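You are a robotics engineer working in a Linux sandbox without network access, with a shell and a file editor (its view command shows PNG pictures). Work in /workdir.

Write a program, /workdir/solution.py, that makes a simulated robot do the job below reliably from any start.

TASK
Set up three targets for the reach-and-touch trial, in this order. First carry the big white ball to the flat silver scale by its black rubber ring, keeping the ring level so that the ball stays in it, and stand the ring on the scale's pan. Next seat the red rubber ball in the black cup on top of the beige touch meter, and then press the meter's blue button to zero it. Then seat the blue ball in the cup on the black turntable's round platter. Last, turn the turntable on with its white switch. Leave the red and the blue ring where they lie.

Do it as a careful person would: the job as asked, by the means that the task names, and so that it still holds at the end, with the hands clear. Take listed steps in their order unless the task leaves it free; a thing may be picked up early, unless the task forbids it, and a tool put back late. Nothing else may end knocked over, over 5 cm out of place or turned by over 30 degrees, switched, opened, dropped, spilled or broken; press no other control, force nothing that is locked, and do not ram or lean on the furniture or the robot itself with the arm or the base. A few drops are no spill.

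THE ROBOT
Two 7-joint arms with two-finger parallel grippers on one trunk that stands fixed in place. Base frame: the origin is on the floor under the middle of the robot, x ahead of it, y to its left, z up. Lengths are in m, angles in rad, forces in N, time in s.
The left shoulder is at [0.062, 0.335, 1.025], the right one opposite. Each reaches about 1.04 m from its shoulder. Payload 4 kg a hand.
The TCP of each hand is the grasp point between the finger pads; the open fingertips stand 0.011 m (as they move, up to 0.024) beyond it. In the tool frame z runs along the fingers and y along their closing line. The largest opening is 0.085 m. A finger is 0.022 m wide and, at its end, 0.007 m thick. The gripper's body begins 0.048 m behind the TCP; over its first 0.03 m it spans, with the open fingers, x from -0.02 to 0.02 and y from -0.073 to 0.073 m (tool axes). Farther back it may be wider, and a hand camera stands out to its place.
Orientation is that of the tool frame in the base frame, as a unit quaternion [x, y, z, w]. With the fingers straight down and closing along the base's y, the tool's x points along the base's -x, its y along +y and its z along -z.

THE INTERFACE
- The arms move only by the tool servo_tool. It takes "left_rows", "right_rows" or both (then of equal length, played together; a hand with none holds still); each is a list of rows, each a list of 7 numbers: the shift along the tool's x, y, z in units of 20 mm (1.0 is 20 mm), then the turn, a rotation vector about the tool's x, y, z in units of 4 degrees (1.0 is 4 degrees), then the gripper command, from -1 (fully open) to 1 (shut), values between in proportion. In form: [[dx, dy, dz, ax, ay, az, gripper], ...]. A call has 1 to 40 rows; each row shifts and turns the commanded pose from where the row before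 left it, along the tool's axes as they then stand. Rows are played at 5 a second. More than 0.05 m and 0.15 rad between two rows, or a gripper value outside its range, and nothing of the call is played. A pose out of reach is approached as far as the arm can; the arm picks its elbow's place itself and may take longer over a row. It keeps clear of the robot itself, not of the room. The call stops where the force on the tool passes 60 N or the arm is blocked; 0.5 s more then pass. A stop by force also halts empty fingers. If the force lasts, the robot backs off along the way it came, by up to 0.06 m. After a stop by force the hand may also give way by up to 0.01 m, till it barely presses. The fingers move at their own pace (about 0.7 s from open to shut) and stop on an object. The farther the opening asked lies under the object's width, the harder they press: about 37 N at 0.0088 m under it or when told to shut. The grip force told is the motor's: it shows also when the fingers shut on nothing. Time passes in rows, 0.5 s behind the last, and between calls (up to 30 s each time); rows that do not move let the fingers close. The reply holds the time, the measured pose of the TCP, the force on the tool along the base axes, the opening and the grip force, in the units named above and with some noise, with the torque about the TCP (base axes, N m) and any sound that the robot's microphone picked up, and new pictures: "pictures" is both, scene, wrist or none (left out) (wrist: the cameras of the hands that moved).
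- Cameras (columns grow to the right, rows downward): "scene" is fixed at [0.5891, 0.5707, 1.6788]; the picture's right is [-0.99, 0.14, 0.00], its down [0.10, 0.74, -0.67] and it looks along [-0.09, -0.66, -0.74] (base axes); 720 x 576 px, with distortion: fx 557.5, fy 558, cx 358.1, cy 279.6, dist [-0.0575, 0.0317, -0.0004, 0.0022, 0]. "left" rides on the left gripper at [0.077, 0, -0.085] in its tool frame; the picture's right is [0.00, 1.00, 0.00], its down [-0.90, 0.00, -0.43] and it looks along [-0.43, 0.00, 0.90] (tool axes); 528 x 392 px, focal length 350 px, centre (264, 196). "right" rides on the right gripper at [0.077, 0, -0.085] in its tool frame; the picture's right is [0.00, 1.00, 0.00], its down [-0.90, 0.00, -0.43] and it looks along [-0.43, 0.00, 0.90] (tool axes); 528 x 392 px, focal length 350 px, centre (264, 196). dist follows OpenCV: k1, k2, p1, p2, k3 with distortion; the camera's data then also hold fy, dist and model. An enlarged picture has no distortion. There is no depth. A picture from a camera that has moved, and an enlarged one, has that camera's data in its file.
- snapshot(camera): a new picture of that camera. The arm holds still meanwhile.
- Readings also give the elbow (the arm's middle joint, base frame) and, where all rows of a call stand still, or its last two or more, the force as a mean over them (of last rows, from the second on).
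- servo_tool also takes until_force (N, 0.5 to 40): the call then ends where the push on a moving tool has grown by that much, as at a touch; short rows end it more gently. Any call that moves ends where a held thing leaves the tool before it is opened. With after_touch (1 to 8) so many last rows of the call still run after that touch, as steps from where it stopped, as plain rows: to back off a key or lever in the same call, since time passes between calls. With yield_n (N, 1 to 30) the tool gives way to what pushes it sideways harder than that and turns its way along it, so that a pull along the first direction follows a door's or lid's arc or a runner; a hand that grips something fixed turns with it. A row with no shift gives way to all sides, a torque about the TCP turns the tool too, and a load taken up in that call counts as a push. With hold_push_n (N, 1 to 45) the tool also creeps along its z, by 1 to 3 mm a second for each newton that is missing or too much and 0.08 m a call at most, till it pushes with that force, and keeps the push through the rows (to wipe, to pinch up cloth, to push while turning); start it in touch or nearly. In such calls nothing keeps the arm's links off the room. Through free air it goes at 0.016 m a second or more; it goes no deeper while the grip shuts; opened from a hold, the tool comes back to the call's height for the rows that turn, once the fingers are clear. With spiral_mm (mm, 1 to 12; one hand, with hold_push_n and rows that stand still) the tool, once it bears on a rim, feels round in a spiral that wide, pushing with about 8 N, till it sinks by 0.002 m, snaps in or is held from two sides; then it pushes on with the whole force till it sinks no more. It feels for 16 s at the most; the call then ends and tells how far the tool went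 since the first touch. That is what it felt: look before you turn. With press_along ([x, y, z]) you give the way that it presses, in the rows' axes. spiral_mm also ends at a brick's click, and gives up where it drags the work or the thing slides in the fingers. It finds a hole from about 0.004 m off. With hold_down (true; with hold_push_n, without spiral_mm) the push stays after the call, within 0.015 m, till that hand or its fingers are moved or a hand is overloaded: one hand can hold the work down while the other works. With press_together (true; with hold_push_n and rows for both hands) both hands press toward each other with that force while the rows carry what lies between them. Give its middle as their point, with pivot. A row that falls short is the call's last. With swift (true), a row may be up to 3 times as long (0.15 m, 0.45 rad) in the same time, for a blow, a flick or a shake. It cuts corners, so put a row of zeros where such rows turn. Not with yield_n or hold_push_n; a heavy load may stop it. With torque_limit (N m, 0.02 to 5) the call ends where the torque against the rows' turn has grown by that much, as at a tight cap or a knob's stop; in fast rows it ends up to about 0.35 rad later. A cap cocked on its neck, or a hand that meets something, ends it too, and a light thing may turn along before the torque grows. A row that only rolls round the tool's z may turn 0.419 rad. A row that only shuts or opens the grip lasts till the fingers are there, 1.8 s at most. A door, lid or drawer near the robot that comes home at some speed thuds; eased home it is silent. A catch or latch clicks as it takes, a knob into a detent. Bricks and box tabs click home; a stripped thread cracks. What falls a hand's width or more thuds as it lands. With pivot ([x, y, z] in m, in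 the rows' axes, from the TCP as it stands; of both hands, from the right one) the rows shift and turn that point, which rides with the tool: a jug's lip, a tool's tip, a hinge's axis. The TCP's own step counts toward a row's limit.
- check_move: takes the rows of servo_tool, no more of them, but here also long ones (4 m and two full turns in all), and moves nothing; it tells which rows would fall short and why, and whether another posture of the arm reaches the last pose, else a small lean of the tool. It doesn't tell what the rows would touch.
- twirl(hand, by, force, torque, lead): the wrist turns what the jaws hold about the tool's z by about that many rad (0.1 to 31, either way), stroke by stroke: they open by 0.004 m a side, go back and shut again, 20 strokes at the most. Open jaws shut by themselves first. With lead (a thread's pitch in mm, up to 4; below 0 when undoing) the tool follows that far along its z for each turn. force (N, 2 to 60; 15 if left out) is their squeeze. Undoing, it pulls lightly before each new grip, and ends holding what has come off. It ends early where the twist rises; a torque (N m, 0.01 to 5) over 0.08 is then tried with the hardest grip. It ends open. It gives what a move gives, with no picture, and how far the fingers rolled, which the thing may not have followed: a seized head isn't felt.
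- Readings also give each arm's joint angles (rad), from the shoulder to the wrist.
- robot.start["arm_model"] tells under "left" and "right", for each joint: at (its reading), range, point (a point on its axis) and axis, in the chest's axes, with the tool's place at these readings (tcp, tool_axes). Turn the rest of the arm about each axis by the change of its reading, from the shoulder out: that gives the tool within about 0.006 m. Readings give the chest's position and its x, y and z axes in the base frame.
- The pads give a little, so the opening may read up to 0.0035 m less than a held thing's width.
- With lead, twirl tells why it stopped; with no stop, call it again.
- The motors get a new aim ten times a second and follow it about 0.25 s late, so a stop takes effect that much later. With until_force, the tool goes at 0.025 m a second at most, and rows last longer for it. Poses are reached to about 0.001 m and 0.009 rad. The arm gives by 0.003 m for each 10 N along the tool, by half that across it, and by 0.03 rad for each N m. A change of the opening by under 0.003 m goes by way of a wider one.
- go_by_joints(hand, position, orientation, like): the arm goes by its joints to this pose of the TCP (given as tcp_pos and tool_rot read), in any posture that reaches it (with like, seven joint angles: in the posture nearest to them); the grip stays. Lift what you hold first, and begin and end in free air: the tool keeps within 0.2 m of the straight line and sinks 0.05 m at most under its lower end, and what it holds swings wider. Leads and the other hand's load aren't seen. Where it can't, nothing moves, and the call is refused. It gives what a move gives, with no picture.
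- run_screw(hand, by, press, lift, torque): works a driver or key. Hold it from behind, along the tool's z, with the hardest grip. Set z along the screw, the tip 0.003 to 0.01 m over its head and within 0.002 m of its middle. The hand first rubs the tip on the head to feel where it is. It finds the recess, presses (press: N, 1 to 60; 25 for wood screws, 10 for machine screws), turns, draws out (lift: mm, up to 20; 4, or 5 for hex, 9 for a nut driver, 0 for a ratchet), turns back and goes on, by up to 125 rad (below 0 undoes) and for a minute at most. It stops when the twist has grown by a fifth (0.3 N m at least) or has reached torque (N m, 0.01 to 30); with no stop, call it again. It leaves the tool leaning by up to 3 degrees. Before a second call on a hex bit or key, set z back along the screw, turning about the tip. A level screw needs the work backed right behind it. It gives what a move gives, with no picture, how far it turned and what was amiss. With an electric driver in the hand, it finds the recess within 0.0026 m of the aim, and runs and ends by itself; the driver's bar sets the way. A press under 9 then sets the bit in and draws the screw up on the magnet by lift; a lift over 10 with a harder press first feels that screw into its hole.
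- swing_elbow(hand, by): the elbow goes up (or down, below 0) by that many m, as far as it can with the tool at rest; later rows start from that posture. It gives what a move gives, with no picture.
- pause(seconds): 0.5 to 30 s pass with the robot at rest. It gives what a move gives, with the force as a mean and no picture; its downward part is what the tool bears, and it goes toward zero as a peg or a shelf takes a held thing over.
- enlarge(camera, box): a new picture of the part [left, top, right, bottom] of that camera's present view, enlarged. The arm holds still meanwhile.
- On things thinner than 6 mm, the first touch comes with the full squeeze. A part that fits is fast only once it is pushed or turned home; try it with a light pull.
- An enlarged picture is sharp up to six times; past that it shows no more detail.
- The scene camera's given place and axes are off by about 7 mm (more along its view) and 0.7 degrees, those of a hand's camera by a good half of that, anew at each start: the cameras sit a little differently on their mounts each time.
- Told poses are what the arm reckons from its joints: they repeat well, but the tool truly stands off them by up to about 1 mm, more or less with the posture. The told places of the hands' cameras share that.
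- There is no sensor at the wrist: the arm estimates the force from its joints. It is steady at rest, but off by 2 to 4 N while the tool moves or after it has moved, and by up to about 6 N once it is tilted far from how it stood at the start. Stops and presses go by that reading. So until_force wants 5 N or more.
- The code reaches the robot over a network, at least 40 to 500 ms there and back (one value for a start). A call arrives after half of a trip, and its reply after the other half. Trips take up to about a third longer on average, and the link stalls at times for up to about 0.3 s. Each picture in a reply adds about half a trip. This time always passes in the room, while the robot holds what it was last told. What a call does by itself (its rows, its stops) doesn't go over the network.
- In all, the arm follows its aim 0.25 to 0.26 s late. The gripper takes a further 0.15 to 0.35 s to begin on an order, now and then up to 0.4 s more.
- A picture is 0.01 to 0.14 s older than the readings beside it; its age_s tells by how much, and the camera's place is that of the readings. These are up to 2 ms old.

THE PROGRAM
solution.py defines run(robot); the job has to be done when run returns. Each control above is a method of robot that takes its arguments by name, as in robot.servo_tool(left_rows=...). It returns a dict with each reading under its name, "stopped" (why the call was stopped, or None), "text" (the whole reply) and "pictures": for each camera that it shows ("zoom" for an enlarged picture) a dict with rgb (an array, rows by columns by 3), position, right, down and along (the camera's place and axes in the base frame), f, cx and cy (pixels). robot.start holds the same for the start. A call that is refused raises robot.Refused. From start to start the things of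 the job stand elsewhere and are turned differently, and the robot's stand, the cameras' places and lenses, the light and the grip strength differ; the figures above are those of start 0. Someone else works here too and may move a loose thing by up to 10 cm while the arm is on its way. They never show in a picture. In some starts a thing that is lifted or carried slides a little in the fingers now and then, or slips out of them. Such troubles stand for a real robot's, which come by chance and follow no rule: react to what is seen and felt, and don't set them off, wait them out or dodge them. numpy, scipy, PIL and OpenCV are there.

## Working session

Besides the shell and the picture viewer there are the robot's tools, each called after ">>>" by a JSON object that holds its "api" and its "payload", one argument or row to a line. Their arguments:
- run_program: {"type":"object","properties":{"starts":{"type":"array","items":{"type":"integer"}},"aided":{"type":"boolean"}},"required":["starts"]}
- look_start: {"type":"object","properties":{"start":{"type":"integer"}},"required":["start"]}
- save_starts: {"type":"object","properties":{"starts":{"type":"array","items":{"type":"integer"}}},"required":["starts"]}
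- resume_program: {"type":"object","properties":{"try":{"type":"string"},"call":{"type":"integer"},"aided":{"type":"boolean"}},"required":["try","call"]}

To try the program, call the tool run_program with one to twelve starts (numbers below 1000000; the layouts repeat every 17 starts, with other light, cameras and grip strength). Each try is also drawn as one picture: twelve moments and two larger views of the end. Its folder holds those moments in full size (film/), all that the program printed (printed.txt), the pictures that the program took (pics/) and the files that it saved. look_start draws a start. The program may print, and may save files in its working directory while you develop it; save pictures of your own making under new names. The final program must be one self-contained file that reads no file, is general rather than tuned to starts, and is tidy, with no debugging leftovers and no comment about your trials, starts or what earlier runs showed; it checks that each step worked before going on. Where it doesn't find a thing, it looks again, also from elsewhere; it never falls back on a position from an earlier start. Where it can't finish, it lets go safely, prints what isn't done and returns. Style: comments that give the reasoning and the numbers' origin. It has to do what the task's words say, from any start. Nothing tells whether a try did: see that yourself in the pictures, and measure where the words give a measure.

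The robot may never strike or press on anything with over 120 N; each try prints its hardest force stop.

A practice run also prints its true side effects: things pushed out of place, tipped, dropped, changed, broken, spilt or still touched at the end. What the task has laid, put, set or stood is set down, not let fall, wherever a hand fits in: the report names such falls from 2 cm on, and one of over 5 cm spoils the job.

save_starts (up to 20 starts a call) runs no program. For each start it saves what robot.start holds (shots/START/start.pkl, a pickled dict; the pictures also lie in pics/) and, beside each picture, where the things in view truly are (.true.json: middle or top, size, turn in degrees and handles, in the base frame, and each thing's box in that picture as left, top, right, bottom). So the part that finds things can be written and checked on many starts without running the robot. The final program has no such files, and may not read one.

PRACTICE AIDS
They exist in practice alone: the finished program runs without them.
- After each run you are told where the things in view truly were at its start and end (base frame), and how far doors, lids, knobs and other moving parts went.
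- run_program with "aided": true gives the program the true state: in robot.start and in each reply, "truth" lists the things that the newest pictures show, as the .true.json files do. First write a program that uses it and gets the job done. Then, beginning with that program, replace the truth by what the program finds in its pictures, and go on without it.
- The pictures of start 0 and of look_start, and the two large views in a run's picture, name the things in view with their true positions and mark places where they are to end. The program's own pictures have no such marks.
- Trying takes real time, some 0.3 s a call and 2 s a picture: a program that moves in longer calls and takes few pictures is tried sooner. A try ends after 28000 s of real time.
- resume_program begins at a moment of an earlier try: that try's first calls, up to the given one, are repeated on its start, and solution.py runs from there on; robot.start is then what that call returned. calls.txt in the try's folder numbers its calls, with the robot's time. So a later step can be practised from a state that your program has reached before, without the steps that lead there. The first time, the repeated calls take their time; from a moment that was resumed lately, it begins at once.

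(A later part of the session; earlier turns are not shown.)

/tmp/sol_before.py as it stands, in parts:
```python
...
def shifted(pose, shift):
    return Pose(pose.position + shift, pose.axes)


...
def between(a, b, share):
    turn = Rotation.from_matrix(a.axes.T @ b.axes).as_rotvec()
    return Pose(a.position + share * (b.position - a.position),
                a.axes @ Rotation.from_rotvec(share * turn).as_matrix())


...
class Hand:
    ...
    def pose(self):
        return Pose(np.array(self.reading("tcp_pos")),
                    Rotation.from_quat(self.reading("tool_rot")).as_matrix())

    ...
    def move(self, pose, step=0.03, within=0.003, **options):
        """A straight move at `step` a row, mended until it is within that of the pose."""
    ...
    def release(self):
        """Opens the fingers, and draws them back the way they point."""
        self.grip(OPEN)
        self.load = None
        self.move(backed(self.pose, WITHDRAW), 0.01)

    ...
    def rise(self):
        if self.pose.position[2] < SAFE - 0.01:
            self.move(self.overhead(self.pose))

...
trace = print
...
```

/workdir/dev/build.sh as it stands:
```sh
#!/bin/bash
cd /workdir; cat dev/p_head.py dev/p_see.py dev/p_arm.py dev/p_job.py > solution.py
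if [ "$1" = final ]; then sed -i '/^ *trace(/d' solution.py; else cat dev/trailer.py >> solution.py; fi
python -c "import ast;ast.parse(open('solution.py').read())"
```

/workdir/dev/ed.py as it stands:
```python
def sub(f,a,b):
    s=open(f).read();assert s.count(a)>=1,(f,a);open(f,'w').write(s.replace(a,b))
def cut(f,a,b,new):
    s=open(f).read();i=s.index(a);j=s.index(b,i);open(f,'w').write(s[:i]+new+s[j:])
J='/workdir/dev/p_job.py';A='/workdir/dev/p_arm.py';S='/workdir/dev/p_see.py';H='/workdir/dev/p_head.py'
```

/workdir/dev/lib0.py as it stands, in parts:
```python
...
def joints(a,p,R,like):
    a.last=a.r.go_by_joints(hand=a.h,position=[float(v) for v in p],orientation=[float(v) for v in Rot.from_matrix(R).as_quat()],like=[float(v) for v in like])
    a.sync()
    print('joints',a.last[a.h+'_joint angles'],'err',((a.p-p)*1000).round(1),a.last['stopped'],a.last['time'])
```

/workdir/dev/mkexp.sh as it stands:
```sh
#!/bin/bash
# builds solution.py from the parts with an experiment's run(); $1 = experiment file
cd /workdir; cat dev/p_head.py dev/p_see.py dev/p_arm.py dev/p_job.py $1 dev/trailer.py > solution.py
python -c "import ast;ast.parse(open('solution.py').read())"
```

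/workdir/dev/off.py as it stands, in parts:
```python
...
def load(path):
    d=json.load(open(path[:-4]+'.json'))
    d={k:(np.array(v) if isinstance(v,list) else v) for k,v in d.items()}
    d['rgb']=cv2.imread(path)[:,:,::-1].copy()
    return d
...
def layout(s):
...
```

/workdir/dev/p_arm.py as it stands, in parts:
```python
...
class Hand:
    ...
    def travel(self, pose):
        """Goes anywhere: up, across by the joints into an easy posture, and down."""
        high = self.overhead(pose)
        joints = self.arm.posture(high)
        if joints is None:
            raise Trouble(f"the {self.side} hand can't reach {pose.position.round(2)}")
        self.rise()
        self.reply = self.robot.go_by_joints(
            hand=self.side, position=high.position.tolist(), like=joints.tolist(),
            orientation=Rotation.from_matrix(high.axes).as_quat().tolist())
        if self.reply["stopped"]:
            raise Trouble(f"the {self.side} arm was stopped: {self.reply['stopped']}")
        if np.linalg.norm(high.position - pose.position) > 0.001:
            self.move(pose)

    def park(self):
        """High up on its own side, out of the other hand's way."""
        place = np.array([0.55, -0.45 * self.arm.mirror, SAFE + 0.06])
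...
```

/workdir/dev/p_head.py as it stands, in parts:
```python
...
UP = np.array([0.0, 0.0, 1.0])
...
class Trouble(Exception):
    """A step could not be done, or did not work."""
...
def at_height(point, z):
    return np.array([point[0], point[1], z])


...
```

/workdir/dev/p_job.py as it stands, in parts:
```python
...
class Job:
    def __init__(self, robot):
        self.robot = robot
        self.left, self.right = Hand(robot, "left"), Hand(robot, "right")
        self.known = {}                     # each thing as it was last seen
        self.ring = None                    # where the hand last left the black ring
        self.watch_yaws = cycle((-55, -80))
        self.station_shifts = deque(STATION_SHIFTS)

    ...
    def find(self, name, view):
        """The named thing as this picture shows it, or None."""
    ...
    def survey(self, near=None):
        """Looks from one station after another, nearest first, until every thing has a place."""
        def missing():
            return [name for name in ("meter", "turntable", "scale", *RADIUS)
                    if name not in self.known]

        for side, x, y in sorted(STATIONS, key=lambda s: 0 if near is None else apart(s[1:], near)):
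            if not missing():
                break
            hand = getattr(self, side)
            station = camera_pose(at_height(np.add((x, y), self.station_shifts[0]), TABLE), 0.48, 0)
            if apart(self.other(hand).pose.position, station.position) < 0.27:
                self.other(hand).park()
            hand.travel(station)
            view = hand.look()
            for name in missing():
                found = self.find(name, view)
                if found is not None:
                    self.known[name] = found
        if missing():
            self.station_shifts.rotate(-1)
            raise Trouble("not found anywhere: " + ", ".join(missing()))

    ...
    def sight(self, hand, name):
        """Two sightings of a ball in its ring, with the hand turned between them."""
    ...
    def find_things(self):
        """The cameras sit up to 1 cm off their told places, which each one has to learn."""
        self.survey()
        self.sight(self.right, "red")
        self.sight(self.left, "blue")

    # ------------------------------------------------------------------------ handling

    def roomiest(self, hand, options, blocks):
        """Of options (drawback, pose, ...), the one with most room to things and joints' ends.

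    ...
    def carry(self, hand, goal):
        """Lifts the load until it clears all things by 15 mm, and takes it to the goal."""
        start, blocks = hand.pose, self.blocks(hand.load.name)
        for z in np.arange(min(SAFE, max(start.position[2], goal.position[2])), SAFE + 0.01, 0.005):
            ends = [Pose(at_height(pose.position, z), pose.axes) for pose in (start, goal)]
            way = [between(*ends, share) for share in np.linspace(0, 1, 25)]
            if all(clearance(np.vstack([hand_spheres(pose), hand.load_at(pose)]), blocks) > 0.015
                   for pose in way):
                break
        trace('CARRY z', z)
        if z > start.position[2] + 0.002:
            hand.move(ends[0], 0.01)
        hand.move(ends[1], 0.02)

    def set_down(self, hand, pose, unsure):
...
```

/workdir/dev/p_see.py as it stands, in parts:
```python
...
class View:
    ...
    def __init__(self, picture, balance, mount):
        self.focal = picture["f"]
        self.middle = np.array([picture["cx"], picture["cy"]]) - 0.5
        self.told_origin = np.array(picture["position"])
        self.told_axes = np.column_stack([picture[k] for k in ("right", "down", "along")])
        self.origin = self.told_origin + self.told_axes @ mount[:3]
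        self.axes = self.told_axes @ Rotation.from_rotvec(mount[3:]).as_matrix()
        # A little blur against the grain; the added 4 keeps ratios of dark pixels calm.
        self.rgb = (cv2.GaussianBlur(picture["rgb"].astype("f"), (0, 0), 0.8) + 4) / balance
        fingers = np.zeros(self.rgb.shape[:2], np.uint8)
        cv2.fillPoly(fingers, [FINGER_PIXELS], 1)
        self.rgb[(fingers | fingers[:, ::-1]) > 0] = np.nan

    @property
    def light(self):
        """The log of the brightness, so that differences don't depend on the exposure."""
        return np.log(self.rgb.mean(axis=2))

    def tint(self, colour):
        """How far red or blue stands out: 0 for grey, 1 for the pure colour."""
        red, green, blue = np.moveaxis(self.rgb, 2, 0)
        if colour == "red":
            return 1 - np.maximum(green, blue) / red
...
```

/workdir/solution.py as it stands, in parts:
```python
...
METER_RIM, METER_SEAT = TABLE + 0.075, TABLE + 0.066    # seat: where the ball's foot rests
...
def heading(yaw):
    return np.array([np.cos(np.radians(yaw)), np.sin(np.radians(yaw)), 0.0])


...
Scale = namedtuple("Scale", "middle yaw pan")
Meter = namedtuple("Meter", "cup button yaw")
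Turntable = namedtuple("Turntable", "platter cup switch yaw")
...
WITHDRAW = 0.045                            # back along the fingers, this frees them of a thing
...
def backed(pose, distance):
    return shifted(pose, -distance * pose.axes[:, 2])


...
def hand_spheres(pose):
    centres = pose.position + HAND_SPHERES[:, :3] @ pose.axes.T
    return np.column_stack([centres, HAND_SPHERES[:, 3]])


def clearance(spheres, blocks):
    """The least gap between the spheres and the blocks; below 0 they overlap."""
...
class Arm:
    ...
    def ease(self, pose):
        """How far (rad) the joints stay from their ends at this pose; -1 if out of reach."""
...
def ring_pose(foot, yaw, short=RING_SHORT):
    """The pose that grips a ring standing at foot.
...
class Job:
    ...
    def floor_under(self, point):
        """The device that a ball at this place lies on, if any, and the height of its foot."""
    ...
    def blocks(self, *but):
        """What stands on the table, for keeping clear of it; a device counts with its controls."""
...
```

```bash
cd /workdir; cat > /tmp/e.py <<'E'
exec(open('dev/ed.py').read())
sub(J,'''        """Lifts the load until it clears all things by 15 mm, and takes it to the goal."""
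''','''        """Lifts the load until it clears all things by 15 mm, and takes it to the goal.

        A load that slips out lands in the hand's way, so the hand goes slowly and stops at
        a push well over the 6 N by which the force reading may be off.
        """
''')
sub(J,'''        hand.move(ends[1], 0.02)
''','''        hand.move(ends[1], 0.02, until_force=15)
''')
sub(A,'''        self.rise()
        self.reply = self.robot.go_by_joints(
            hand=self.side, position=high.position.tolist(), like=joints.tolist(),
            orientation=Rotation.from_matrix(high.axes).as_quat().tolist())
''','''        self.rise()
        aim = dict(hand=self.side, position=high.position.tolist(), like=joints.tolist(),
                   orientation=Rotation.from_matrix(high.axes).as_quat().tolist())
        try:
            self.reply = self.robot.go_by_joints(**aim)
        except self.robot.Refused:
            # Higher up and nearer the aim, the joints have more room to find a way.
            trace('REFUSED')
            self.move(shifted(between(self.pose, high, 0.5), 0.05 * UP))
            self.reply = self.robot.go_by_joints(**aim)
''')
sub(S,'''        self.origin = self.told_origin + self.told_axes @ mount[:3]
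        self.axes = self.told_axes @ Rotation.from_rotvec(mount[3:]).as_matrix()
''','''        self.remount(mount)
''')
sub(S,'''    @property
    def light(self):''','''    def remount(self, mount):
        self.origin = self.told_origin + self.told_axes @ mount[:3]
        self.axes = self.told_axes @ Rotation.from_rotvec(mount[3:]).as_matrix()

    @property
    def light(self):''')
sub(J,'''        self.ring = None                    # where''','''        self.found_by = {}                  # the hand and the view that first showed it
        self.ring = None                    # where''')
sub(J,'''                    self.known[name] = found
''','''                    self.known[name], self.found_by[name] = found, (hand, view)
''')
sub(J,'''        self.sight(self.left, "blue")
''','''        self.sight(self.left, "blue")
        for name in ("meter", "turntable"):
            hand, view = self.found_by[name]
            view.remount(hand.mount)
            self.known[name] = self.find(name, view) or self.known[name]
''')
E
python /tmp/e.py; dev/build.sh; cat dev/stats.py
```

```text
import re,glob,sys,numpy as np
num=r'-?\d+\.?\d*(?:e-?\d+)?'
for n in sys.argv[1:]:
  for f in sorted(glob.glob(f'runs/{n}_*/log.txt')):
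    s=f.split('/')[1][4:]+' '
    for l in open(f):
        k=l.split(' ')[0]
        if k not in('SWITCH','BUTTON','CUP','ONPAN','SEATED','TURNS','CAL','RING'): continue
        v=np.array([float(x) for x in re.findall(num,l.replace('float64',''))])
        if k in('SWITCH','BUTTON'): s+=f" {k[:2]} {np.hypot(*(v[:2]-v[3:5]))*1e3:.0f}" if len(v)>=6 else f' {k} NONE'
        if k=='CUP': s+=f" cup {np.hypot(*(v[:2]-v[3:5]))*1e3:.0f} sl {np.hypot(*v[6:8])*1e3:.0f} su {v[9]:.2f}"
        if k=='ONPAN': s+=f" pan su {v[0]:.2f} dz {v[3]*1e3:.0f} off {np.hypot(*v[4:6])*1e3:.0f}"
        if k=='SEATED': s+=f" seat {np.hypot(*v[:2])*1e3:.0f}"
        if k=='TURNS' and len(v)>=9: s+=f" orb {np.hypot(*(v[:2]-v[6:8]))*1e3:.0f},{np.hypot(*(v[3:5]-v[6:8]))*1e3:.0f} mv {np.hypot(*(v[:2]-v[3:5]))*1e3:.0f}"
        if k=='CAL' and v[-1]>8: s+=f" CAL {v[-1]}"
        if k=='RING': s+=f" ring {v[0]*1e3:.0f}/{v[4]*1e3:.1f}"
    print(s)
```

>>> {"api": "run_program", "payload": {
  "starts": [134,208],
  "aided": true
}}

```text
start 134: the program ran to its end; ended at 273 s after 121 calls; force stops 0; side effects: none; picture: runs/028_start134/film.png
truly, at the start (base frame, m): rubber ball ring middle [0.66, -0.32, 0.857], turned -90.0 degrees; bench scale pan top [0.438, -0.116, 0.868], turned -90.0 degrees; red ball middle [0.47, -0.28, 0.88], turned -90.0 degrees; touch meter seat top [0.71, -0.07, 0.917], turned -90.0 degrees; zero button middle [0.579, -0.115, 0.909], slid to -0.0 (shut 0.0, open 0.004); blue ball middle [0.43, 0.18, 0.878], turned -90.0 degrees; turntable cup top [0.725, 0.145, 0.914], turned -90.0 degrees; turntable switch middle [0.572, 0.27, 0.905], turned to -25.0 degrees (shut -25.0, open 25.0); bench scale middle [0.42, -0.116, 0.859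], turned -90.0 degrees; rubber ball ring middle [0.43, 0.18, 0.857], turned -90.0 degrees; bench scale tare button middle [0.334, -0.171, 0.869], slid to -0.0 (shut 0.0, open 0.002); speed dial middle [0.578, 0.12, 0.91], turned to -50.0 degrees (shut -50.0, open 50.0); rubber ball ring middle [0.47, -0.28, 0.857], turned -90.0 degrees; touch meter switch middle [0.583, -0.022, 0.91], turned to 25.0 degrees (shut -25.0, open 25.0); white ball middle [0.66, -0.32, 0.902], turned -90.0 degrees; touch probe middle [0.41, 0.393, 0.86], turned -90.0 degrees
truly, at the end (base frame, m): rubber ball ring middle [0.44, -0.114, 0.875], turned -70.0 degrees; red ball middle [0.71, -0.07, 0.947], turned -45.0 degrees; touch meter seat top [0.71, -0.07, 0.917], turned -90.0 degrees; zero button middle [0.579, -0.115, 0.909], slid to -0.0 (shut 0.0, open 0.004); blue ball middle [0.737, 0.234, 0.941], turned 122.0 degrees; turntable cup top [0.74, 0.232, 0.914], turned 70.0 degrees; turntable switch middle [0.582, 0.27, 0.905], turned to 25.0 degrees (shut -25.0, open 25.0); roll timer switch middle [0.673, 0.455, 0.9], turned to -25.0 degrees (shut -25.0, open 25.0); reset button middle [0.68, 0.385, 0.899], slid to -0.0 (shut 0.0, open 0.004); touch probe middle [0.41, 0.393, 0.86], turned -90.0 degrees; rubber ball ring middle [0.47, -0.28, 0.857], turned -90.0 degrees; turntable platter middle [0.728, 0.197, 0.906], turned to 880.4 degrees (shut 0.0, open 360.0); speed dial middle [0.578, 0.12, 0.91], turned to -50.0 degrees (shut -50.0, open 50.0); rubber ball ring middle [0.43, 0.18, 0.857], turned -90.0 degrees; white ball middle [0.44, -0.114, 0.92], turned -71.0 degrees
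truly, parts that move: zero button slides from 0 (shut) to 4 (open) mm: -0 at the start, -0 to 3.7 on the way, -0 at the end; turntable switch turns from -25 (shut) to 25 (open) degrees: -25 at the start, -25 to 25 on the way, 25 at the end; bench scale tare button slides from 0 (shut) to 2 (open) mm: -0 at the start, -0 to -0 on the way, -0 at the end; speed dial turns from -50 (shut) to 50 (open) degrees: -50 at the start, -50 to -50 on the way, -50 at the end; touch meter switch turns from -25 (shut) to 25 (open) degrees: 25 at the start, 25 to 25 on the way, 25 at the end; turntable platter turns from 0 (shut) to 360 (open) degrees: 0 at the start, 0 to 880.4 on the way, 880.4 at the end; touch meter cup slides from -1 (shut) to 6 (open) mm: 0 at the start, 0 to 2.4 on the way, 0.8 at the end; reset button slides from 0 (shut) to 4 (open) mm: -0 at the start, -0 to -0 on the way, -0 at the end

start 208: the program ran to its end; ended at 264 s after 119 calls; force stops 0; side effects: none; picture: runs/028_start208/film.png
truly, at the start (base frame, m): rubber ball ring middle [0.71, -0.32, 0.857], turned -90.0 degrees; bench scale pan top [0.488, -0.14, 0.868], turned -90.0 degrees; red ball middle [0.52, -0.28, 0.88], turned -90.0 degrees; touch meter seat top [0.76, -0.07, 0.917], turned -90.0 degrees; zero button middle [0.629, -0.115, 0.909], slid to -0.0 (shut 0.0, open 0.004); blue ball middle [0.48, 0.18, 0.878], turned -90.0 degrees; turntable cup top [0.775, 0.145, 0.914], turned -90.0 degrees; turntable switch middle [0.622, 0.27, 0.905], turned to -25.0 degrees (shut -25.0, open 25.0); rubber ball ring middle [0.48, 0.18, 0.857], turned -90.0 degrees; speed dial middle [0.628, 0.12, 0.91], turned to -50.0 degrees (shut -50.0, open 50.0);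 touch meter switch middle [0.633, -0.022, 0.91], turned to 25.0 degrees (shut -25.0, open 25.0)
truly, at the end (base frame, m): rubber ball ring middle [0.493, -0.137, 0.875], turned -83.0 degrees; red ball middle [0.76, -0.071, 0.947], turned -121.0 degrees; touch meter seat top [0.76, -0.07, 0.917], turned -90.0 degrees; zero button middle [0.629, -0.115, 0.909], slid to -0.0 (shut 0.0, open 0.004); blue ball middle [0.797, 0.228, 0.941], turned 67.0 degrees; turntable cup top [0.796, 0.23, 0.914], turned 63.0 degrees; turntable switch middle [0.632, 0.27, 0.905], turned to 25.0 degrees (shut -25.0, open 25.0); roll timer switch middle [0.723, 0.455, 0.9], turned to -25.0 degrees (shut -25.0, open 25.0); touch probe middle [0.46, 0.369, 0.86], turned -90.0 degrees; reset button middle [0.73, 0.385, 0.899], slid to -0.0 (shut 0.0, open 0.004); rubber ball ring middle [0.52, -0.28, 0.857], turned -90.0 degrees; white ball middle [0.493, -0.137, 0.92], turned -75.0 degrees; rubber ball ring middle [0.48, 0.18, 0.857], turned -90.0 degrees; bench scale tare button middle [0.384, -0.195, 0.869], slid to -0.0 (shut 0.0, open 0.002); speed dial middle [0.628, 0.12, 0.91], turned to -50.0 degrees (shut -50.0, open 50.0); turntable platter middle [0.779, 0.197, 0.906], turned to 872.6 degrees (shut 0.0, open 360.0)
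truly, parts that move: zero button slides from 0 (shut) to 4 (open) mm: -0 at the start, -0 to 4 on the way, -0 at the end; turntable switch turns from -25 (shut) to 25 (open) degrees: -25 at the start, -25 to 25 on the way, 25 at the end; speed dial turns from -50 (shut) to 50 (open) degrees: -50 at the start, -50 to -50 on the way, -50 at the end; touch meter switch turns from -25 (shut) to 25 (open) degrees: 25 at the start, 25 to 25 on the way, 25 at the end; turntable platter turns from 0 (shut) to 360 (open) degrees: 0 at the start, 0 to 872.6 on the way, 872.6 at the end; touch meter cup slides from -1 (shut) to 6 (open) mm: 0 at the start, 0 to 2.2 on the way, 0.8 at the end; reset button slides from 0 (shut) to 4 (open) mm: -0 at the start, -0 to -0 on the way, -0 at the end; roll timer switch turns from -25 (shut) to 25 (open) degrees: -25 at the start, -25 to -25 on the way, -25 at the end
```

```bash
cd /workdir; python dev/stats.py 028; sed 's/ q\[.*//' runs/028_start134/log.txt | sed -n '/^RING 0/,/^Done: stand/p' | cut -c1-170; grep -A3 REFUSED runs/028_start208/log.txt | cut -c1-200
```

```text
start134  ring 6/75.2 pan su 0.79 dz 6 off 6 cup 1 sl 2 su 0.87 seat 1 BU 1 cup 4 sl 2 su 0.85 seat 1 SW 3 orb 46,49 mv 73
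start208  ring 6/73.9 pan su 0.82 dz -3 off 5 cup 13 sl 2 su 0.82 seat 1 BU 9 cup 1 sl 2 su 0.82 seat 2 SW 2 orb 42,43 mv 67
RING 0.006 [0.0004 0.0001 0.0003] 0.0752 20.6
  38 servo r t92.0 p[0.6491, -0.3356, 0.8671] w0.0752 g43.0 F[-0.6, 2.1, -0.4]
CARRY z 0.9347070107468124
  39 servo r t94.2 p[0.6489, -0.3356, 0.9353] w0.0752 g42.7 F[-1.1, 1.1, -0.8]
      truth white ball [ 0.663 -0.316  0.905] -> [ 0.662 -0.316  0.973]
  40 servo r t106.7 p[0.433, -0.1337, 0.9348] w0.0752 g43.0 F[-1.8, 1.1, -1.8]
      truth white ball [ 0.662 -0.316  0.973] -> [ 0.44  -0.11   0.973]
  41 snapshot left
SCALE 0.72 [ 0.4192 -0.1123  0.868 ] 0
  42 servo r t108.6 p[0.4344, -0.1332, 0.9049] w0.0752 g42.7 F[-0.3, -0.7, 0.9]
      truth white ball [ 0.44  -0.11   0.973] -> [ 0.441 -0.11   0.943]
  43 snapshot left
SCALE 0.76 [ 0.4211 -0.1143  0.868 ] -2
  44 servo r t110.3 p[0.4345, -0.1329, 0.8975] w0.0752 g43.3 F[-0.9, 0.5, -1.3]
      truth white ball [ 0.441 -0.11   0.943] -> [ 0.441 -0.11   0.935]
  45 servo r t114.2 p[0.4346, -0.1336, 0.8852] w0.0752 g43.1 F[-1.9, 0.3, 1.8]
     > stopped in row 16 (right hand): the force on the tool changed by as much as was asked; the commanded pose now lies on the row's line, as far along as the tool g
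      truth white ball [ 0.441 -0.11   0.935] -> [ 0.441 -0.111  0.923]
DOWN True [ 0.0006 -0.0001  0.0005]
  46 servo r t115.5 p[0.4346, -0.1336, 0.8852] w0.0851 g0.1 F[-1.6, 0.5, 0.9]
      truth white ball [ 0.441 -0.111  0.923] -> [ 0.44  -0.114  0.92 ]
  47 servo r t117.1 p[0.4236, -0.1727, 0.905] w0.0851 g0.0 F[-0.4, -0.3, -1.4]
  48 servo r t119.2 p[0.424, -0.1728, 1.09] w0.0851 g0.1 F[-1.6, 1.9, -0.5]
  49 snapshot left
SCALE 0.82 [ 0.4211 -0.1163  0.868 ] 0
  50 snapshot left
ONPAN 0.7916666666666666 [-0.0005  0.0035  0.0062] [-0.0005  0.0056  0.0582]
Done: stand the white ball's ring on the scale
```

```bash
cd /workdir; sed 's/ q\[.*//' runs/028_start208/log.txt | sed -n '1,24p' | cut -c1-170; grep -E "^(CUP|BUTTON)" runs/028_start208/log.txt; cat dev/off.py; ls runs/028_start208/pics | head -20
```

```text
  1 go_by l t9.7 p[0.647, 0.15, 1.2201] w0.0851 g0.0 F[0.5, 0.1, -1.9]
  2 snapshot left
SCALE 0.58 [0.584  0.4098 0.868 ] 0
  3 go_by r t18.0 p[0.6166, -0.1599, 1.2198] w0.0851 g0.0 F[1.2, -2.2, 0.4]
  4 snapshot right
SCALE 0.72 [ 0.4713 -0.1431  0.868 ] 0
  5 go_by r t22.7 p[0.3767, -0.05, 1.2204] w0.0851 g0.1 F[1.1, -0.4, -1.0]
  6 snapshot right
SCALE 0.9 [ 0.4679 -0.1406  0.868 ] 0
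  7 go_by r t28.9 p[0.4929, -0.2688, 1.0903] w0.0851 g0.1 F[0.4, 0.0, -1.5]
  8 servo r t29.9 p[0.4933, -0.2672, 1.0496] w0.0851 g0.0 F[0.0, -1.6, 0.7]
  9 snapshot right
  10 servo r t32.7 p[0.4948, -0.2589, 0.9907] w0.0851 g0.0 F[-0.1, -1.1, 0.0]
  11 snapshot right
CAL [ 0.519  -0.2817  0.88  ] [ 0.0013 -0.0006  0.      0.0007  0.0008 -0.0001] 0.1
  12 go_by l t36.7 p[0.4508, 0.1939, 1.0902] w0.0851 g0.1 F[1.9, -1.5, -0.2]
  13 servo l t37.8 p[0.4508, 0.1936, 1.0476] w0.0851 g0.0 F[1.4, 0.3, -0.3]
  14 snapshot left
  15 servo l t40.7 p[0.452, 0.1669, 0.9881] w0.0851 g0.2 F[2.1, -1.1, 0.1]
  16 snapshot left
CAL [0.4805 0.1798 0.878 ] [ 0.0029 -0.0014  0.      0.0005  0.0024 -0.    ] 0.5
Done: find the things
  17 servo r t42.9 p[0.494, -0.2582, 1.0906] w0.0851 g0.1 F[-0.6, -2.1, -0.5]
  18 go_by r t47.0 p[0.6757, -0.3206, 1.0898] w0.0851 g0.0 F[0.0, -0.7, 0.0]
CUP [ 0.7568 -0.0581  0.925 ] [ 0.7592 -0.0712  0.925 ] [ 0.0011 -0.0016 -0.0026] 0.8194444444444444
BUTTON [ 0.6317 -0.1087  0.913 ] [array([ 0.6275, -0.1162,  0.913 ])]
CUP [0.7743 0.1455 0.922 ] [0.7749 0.1447 0.922 ] [-0.0014 -0.0008 -0.0082] 0.8194444444444444
"""offline helpers: load saved pictures and the truth"""
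import json,glob,os,cv2,numpy as np
np.set_printoptions(precision=4,suppress=True,linewidth=200)
def load(path):
    d=json.load(open(path[:-4]+'.json'))
    d={k:(np.array(v) if isinstance(v,list) else v) for k,v in d.items()}
    d['rgb']=cv2.imread(path)[:,:,::-1].copy()
    return d
_L={}
def layout(s):
    s%=17
    if s in _L: return _L[s]
    T={}
    for c in('scene','left','right'):
        for t in json.load(open(f'/workdir/shots/{s}/pics/000_{c}.true.json'))['things']:
            T[t['name']]=np.array(t.get('centre',t.get('top')))
    o=T['red ball']-[0.57,-0.28,0.88]
    _L[s]=dict(white=o+[0.76,-0.32,0.902],red=T['red ball'],blue=T['blue ball'],pan=T['bench scale pan'],seat=T['touch meter seat'],cup=T['turntable cup'],
        button=o+[0.679,-0.115,0.913],platter=o+[0.825,0.19,0.906],switch=o+[0.677,0.27,0.895])
    return _L[s]
def start_of(run): return int(run.rstrip('/').split('start')[-1])
def pics(run,hand): return sorted(p for p in glob.glob(f'{run}/pics/*_{hand}.png') if not os.path.basename(p).startswith('000'))
def ortho(pic,z,c,half,cell):
    n=int(2*half/cell);g=(np.arange(n)-n/2+.5)*cell
    P=np.stack([c[0]-g[:,None]+0*g[None],c[1]-g[None]+0*g[:,None],np.full((n,n),z)],-1)-pic['position']
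    d=P@pic['along'];u=pic['cx']+pic['f']*(P@pic['right'])/d-.5;v=pic['cy']+pic['f']*(P@pic['down'])/d-.5
    return cv2.remap(pic['rgb'],u.astype('f'),v.astype('f'),cv2.INTER_CUBIC)
000_left.json
000_left.png
000_right.json
000_right.png
000_scene.json
000_scene.png
003_left.json
003_left.png
006_right.json
006_right.png
008_right.json
008_right.png
012_right.json
012_right.png
014_right.json
014_right.png
018_left.json
018_left.png
020_left.json
020_left.png
```

```bash
cd /workdir; cat > dev/x6.py <<'E'

_find = Job.find_things
def _pre(self):
    # takes up the state after a real slip
    self.ring = self.right.pose.position
    self.right.release(); self.right.rise()
    _find(self)
    self.known['white'] = at_height(self.ring, 0.902)
Job.find_things = _pre
TRIES = 4
def _stop(self): raise Trouble('end of experiment')
Job.seat_red_ball = _stop
E
dev/mkexp.sh dev/x6.py; tail -3 runs/027_start134/calls.txt
```

```text
41 95.9 s servo_tool
42 96.9 s servo_tool
43 98.1 s servo_tool
```

>>> {"api": "resume_program", "payload": {
  "try": "027_start134",
  "call": 43,
  "aided": true
}}

```text
start 134: the program ran to its end; ended at 345 s after 136 calls; force stops 0; side effects: ball ring was dropped, not set down; rubber ball ring was let fall 7 cm into its place; picture: runs/029_start134/film.png
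truly, at the start (base frame, m): rubber ball ring middle [0.66, -0.32, 0.857], turned -90.0 degrees; bench scale pan top [0.438, -0.116, 0.868], turned -90.0 degrees; red ball middle [0.47, -0.28, 0.88], turned -90.0 degrees; touch meter seat top [0.71, -0.07, 0.917], turned -90.0 degrees; zero button middle [0.579, -0.115, 0.909], slid to -0.0 (shut 0.0, open 0.004); blue ball middle [0.43, 0.18, 0.878], turned -90.0 degrees; turntable cup top [0.725, 0.145, 0.914], turned -90.0 degrees; turntable switch middle [0.572, 0.27, 0.905], turned to -25.0 degrees (shut -25.0, open 25.0); bench scale middle [0.42, -0.116, 0.859], turned -90.0 degrees; rubber ball ring middle [0.43, 0.18, 0.857], turned -90.0 degrees; bench scale tare button middle [0.334, -0.171, 0.869], slid to -0.0 (shut 0.0, open 0.002); speed dial middle [0.578, 0.12, 0.91], turned to -50.0 degrees (shut -50.0, open 50.0); rubber ball ring middle [0.47, -0.28, 0.857], turned -90.0 degrees; touch meter switch middle [0.583, -0.022, 0.91], turned to 25.0 degrees (shut -25.0, open 25.0); white ball middle [0.66, -0.32, 0.902], turned -90.0 degrees; touch probe middle [0.41, 0.393, 0.86], turned -90.0 degrees
truly, at the end (base frame, m): rubber ball ring middle [0.541, -0.25, 0.857], turned -80.0 degrees; bench scale pan top [0.438, -0.116, 0.868], turned -90.0 degrees; red ball middle [0.47, -0.28, 0.88], turned -90.0 degrees; touch meter seat top [0.71, -0.07, 0.917], turned -90.0 degrees; zero button middle [0.579, -0.115, 0.909], slid to -0.0 (shut 0.0, open 0.004); blue ball middle [0.43, 0.18, 0.878], turned -90.0 degrees; turntable cup top [0.725, 0.145, 0.914], turned -90.0 degrees; turntable switch middle [0.572, 0.27, 0.905], turned to -25.0 degrees (shut -25.0, open 25.0); white ball middle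 [0.541, -0.25, 0.902], turned -149.0 degrees; rubber ball ring middle [0.469, -0.28, 0.857], turned -90.0 degrees; bench scale middle [0.42, -0.116, 0.859], turned -90.0 degrees; touch meter switch middle [0.583, -0.022, 0.91], turned to 25.0 degrees (shut -25.0, open 25.0); bench scale tare button middle [0.334, -0.171, 0.869], slid to -0.0 (shut 0.0, open 0.002); speed dial middle [0.578, 0.12, 0.91], turned to -50.0 degrees (shut -50.0, open 50.0); touch meter cup middle [0.71, -0.07, 0.92], slid to 0.0 (shut -0.001, open 0.006); rubber ball ring middle [0.43, 0.18, 0.857], turned -90.0 degrees
truly, parts that move: zero button slides from 0 (shut) to 4 (open) mm: -0 at the start, -0 to -0 on the way, -0 at the end; turntable switch turns from -25 (shut) to 25 (open) degrees: -25 at the start, -25 to -25 on the way, -25 at the end; bench scale tare button slides from 0 (shut) to 2 (open) mm: -0 at the start, -0 to -0 on the way, -0 at the end; speed dial turns from -50 (shut) to 50 (open) degrees: -50 at the start, -50 to -50 on the way, -50 at the end; touch meter switch turns from -25 (shut) to 25 (open) degrees: 25 at the start, 25 to 25 on the way, 25 at the end; touch meter cup slides from -1 (shut) to 6 (open) mm: 0 at the start, 0 to 0 on the way, 0 at the end; turntable platter turns from 0 (shut) to 360 (open) degrees: 0 at the start, 0 to 0 on the way, 0 at the end; reset button slides from 0 (shut) to 4 (open) mm: -0 at the start, -0 to -0 on the way, -0 at the end
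Trying to stand the white ball's ring on the scale: there is no room for the right hand
Trying to stand the white ball's ring on the scale: there is no room for the right hand
Trying to stand the white ball's ring on the scale: there is no room for the right hand
Trying to stand the white ball's ring on the scale: there is no room for the right hand
Not done: stand the white ball's ring on the scale; seat the red ball on the meter; zero the meter; seat the blue ball on the turntable; switch the turntable on
```

```bash
cd /workdir; sed 's/ q\[.*//' runs/029_start134/log.txt | grep -vE "^ +[0-9]+ (go_by|snapshot|servo)" | cut -c1-170 | head -50
```

```text
      truth white ball [ 0.788 -0.203  0.9  ] -> [ 0.793 -0.203  0.9  ]
SCALE 0.71 [ 0.4244 -0.112   0.868 ] 2
SCALE 0.88 [ 0.4231 -0.11    0.868 ] 0
CAL [ 0.4694 -0.2801  0.88  ] [ 0.0043  0.0021  0.     -0.0008  0.0035 -0.0003] 1.2
CAL [0.4301 0.1825 0.878 ] [-0.005   0.0027  0.0001 -0.001  -0.0042  0.0003] 1.7
Done: find the things
RINGS [ 0.7936 -0.2032  0.8983] [array([ 0.5405, -0.2488,  0.857 ])]
ROOM 0.004166666666666667 [ 0.7828 -0.2023  0.9316] -4.791086050750057 1
PICK white [ 0.7933 -0.203   0.9   ] [-0.0004  0.0003  0.0355] 0.0848 40.1
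CARRY z 0.9798918178495442
      truth white ball [ 0.794 -0.203  0.9  ] -> [ 0.794 -0.202  0.945]
      truth white ball [ 0.794 -0.202  0.945] -> [ 0.541 -0.248  0.947]
      truth white ball [ 0.541 -0.248  0.947] -> [ 0.542 -0.248  0.905]
      truth white ball [ 0.542 -0.248  0.905] -> [ 0.541 -0.25   0.902]
CAL [ 0.5409 -0.2492  0.902 ] [ 0.0041  0.0021 -0.0009 -0.0008  0.0034  0.    ] 1.1
SCALE 0.85 [ 0.4231 -0.114   0.868 ] 0
ROOM 0.005555555555555556 [ 0.436  -0.1332  0.8847] 75.0 0.6179070866944236
ROOM 0.016666666666666666 [ 0.5493 -0.2672  0.8667] 115.0 -0.39957636640549726
Trying to stand the white ball's ring on the scale: there is no room for the right hand
RINGS [ 0.5409 -0.2493  0.9022] []
RINGS [ 0.5409 -0.2493  0.9022] []
RINGS [ 0.5409 -0.2493  0.9022] []
CAL [ 0.5412 -0.2493  0.902 ] [ 0.004   0.0019 -0.0008 -0.0006  0.0033  0.    ] 1.0
SCALE 0.84 [ 0.4231 -0.114   0.868 ] 0
ROOM 0.005555555555555556 [ 0.436  -0.1332  0.8847] 75.0 0.6179070866944236
ROOM 0.016666666666666666 [ 0.5496 -0.2673  0.8667] 115.0 -0.38780283391615666
Trying to stand the white ball's ring on the scale: there is no room for the right hand
RINGS [ 0.5411 -0.2492  0.9024] []
RINGS [ 0.5411 -0.2492  0.9024] []
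RINGS [ 0.5411 -0.2492  0.9024] []
CAL [ 0.5413 -0.2489  0.902 ] [ 0.0038  0.0018 -0.001  -0.0006  0.0031  0.    ] 1.0
SCALE 0.85 [ 0.4231 -0.114   0.868 ] 0
ROOM 0.005555555555555556 [ 0.436  -0.1332  0.8847] 75.0 0.617907086694427
ROOM 0.016666666666666666 [ 0.5497 -0.2669  0.8667] 115.0 -0.38195492344734033
Trying to stand the white ball's ring on the scale: there is no room for the right hand
RINGS [ 0.541  -0.2489  0.9024] []
RINGS [ 0.541  -0.2489  0.9024] []
RINGS [ 0.541  -0.2489  0.9024] []
CAL [ 0.5409 -0.2491  0.902 ] [ 0.004   0.0021 -0.001  -0.0008  0.0033 -0.    ] 1.1
SCALE 0.85 [ 0.4231 -0.114   0.868 ] 0
ROOM 0.005555555555555556 [ 0.436  -0.1332  0.8847] 75.0 0.6179070866944258
ROOM 0.016666666666666666 [ 0.5493 -0.2671  0.8667] 115.0 -0.3976179501046261
Trying to stand the white ball's ring on the scale: there is no room for the right hand
Not done: stand the white ball's ring on the scale; seat the red ball on the meter; zero the meter; seat the blue ball on the turntable; switch the turntable on
```

View /workdir/runs/029_start134/film.png

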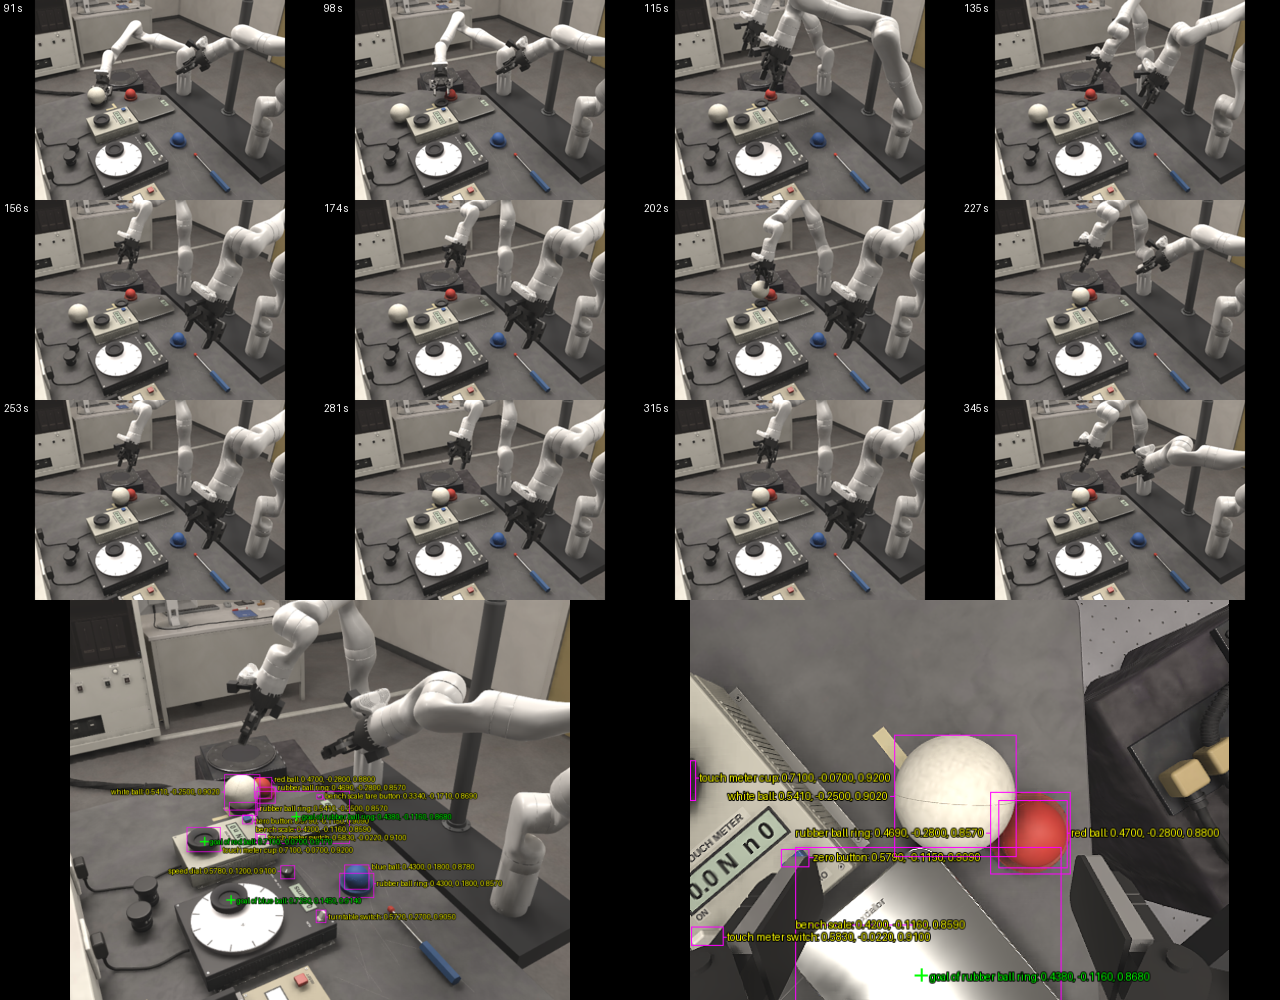

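```bash
cd /workdir; dev/build.sh; cat > dev/t21.py <<'E'
import sys,pickle; sys.path.insert(0,'/workdir'); sys.path.insert(0,'/workdir/dev')
import solution as s, off, numpy as np
from solution import *
s.trace=lambda *a:None
class R: pass
for lay in map(int,sys.argv[1:]):
    r=R(); r.start=pickle.load(open(f'/workdir/shots/{lay}/start.pkl','rb'))
    L=off.layout(lay); j=Job(r); h=j.right
    j.known=dict(meter=Meter(at_height(L['seat'],METER_RIM),L['button'],0),turntable=Turntable(L['platter'],L['cup'],L['switch'],0),
      scale=Scale(L['pan']-[0.018,0,0],0,L['pan']),red=L['red'],blue=L['blue'],white=L['white'])
    out=[]
    for sh in np.linspace(0.2,0.9,8):
        p=L['white']+sh*(L['pan']-L['white']); p=p-0.02*heading(65)
        d=p-L['red']; n=np.hypot(*d[:2])
        if n<0.078: p[:2]=L['red'][:2]+d[:2]/n*0.078
        dev,fl=j.floor_under(p); foot=at_height(p,fl); B=j.blocks('white',dev)
        def room(pose): return min(min(1,clearance(hand_spheres(t),B)/0.02,h.arm.ease(t)/0.4) for t in (pose,backed(pose,WITHDRAW)))
        rs={y:room(ring_pose(foot,y)) for y in range(-90,181,10)}
        a=max((v,y) for y,v in rs.items() if -45<=y<=115); b=max((v,y) for y,v in rs.items())
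        out.append(f"{(dev or '-')[0]} {a[0]:.1f}|{b[0]:.1f}@{b[1]}")
    print(lay,L['red'][:2],'  '.join(out))
E
for l in 15 4 0 6 8 9 12; do python dev/t21.py $l & done; wait
```

```text
4 [ 0.52 -0.28] - 1.0|1.0@90  - 1.0|1.0@90  - 0.3|0.3@110  - -0.5|-0.5@110  s -0.3|0.0@-50  s 0.5|0.9@-50  s 0.8|1.0@-60  s 0.8|1.0@-60
6 [ 0.57 -0.23] - 1.0|1.0@80  - 1.0|1.0@90  - 0.2|0.2@100  - 0.1|0.1@-10  - -0.2|-0.2@10  - -0.4|-0.4@110  s 1.0|1.0@-10  s 1.0|1.0@70
0 [ 0.57 -0.28] - 1.0|1.0@80  - 1.0|1.0@90  - 0.2|0.2@100  - -0.5|-0.5@110  - -0.6|-0.6@-20  s 1.0|1.0@-30  s 1.0|1.0@-30  s 0.9|1.0@-50
12 [ 0.57 -0.23] - 1.0|1.0@80  - 1.0|1.0@90  - 0.2|0.2@100  - 0.0|0.0@-20  - -0.3|-0.3@10  - -0.5|-0.3@120  s 1.0|1.0@-20  s 1.0|1.0@70
15 [ 0.47 -0.28] - 1.0|1.0@90  - 1.0|1.0@100  - 0.5|0.5@110  - -0.5|-0.3@120  - -0.6|-0.5@130  s 0.7|0.8@-60  s 0.7|1.0@-70  s 0.4|0.9@-70
9 [ 0.47 -0.23] - 1.0|1.0@100  - 1.0|1.0@110  - 0.5|0.7@120  - 0.4|0.4@-10  - 0.2|0.2@0  - 0.2|0.2@60  s 1.0|1.0@-40  s 1.0|1.0@90
8 [ 0.52 -0.28] - 1.0|1.0@90  - 1.0|1.0@100  - 0.5|0.5@110  - 0.4|0.4@-10  - 0.1|0.1@0  - 0.3|0.3@60  s 1.0|1.0@-20  s 1.0|1.0@90
```

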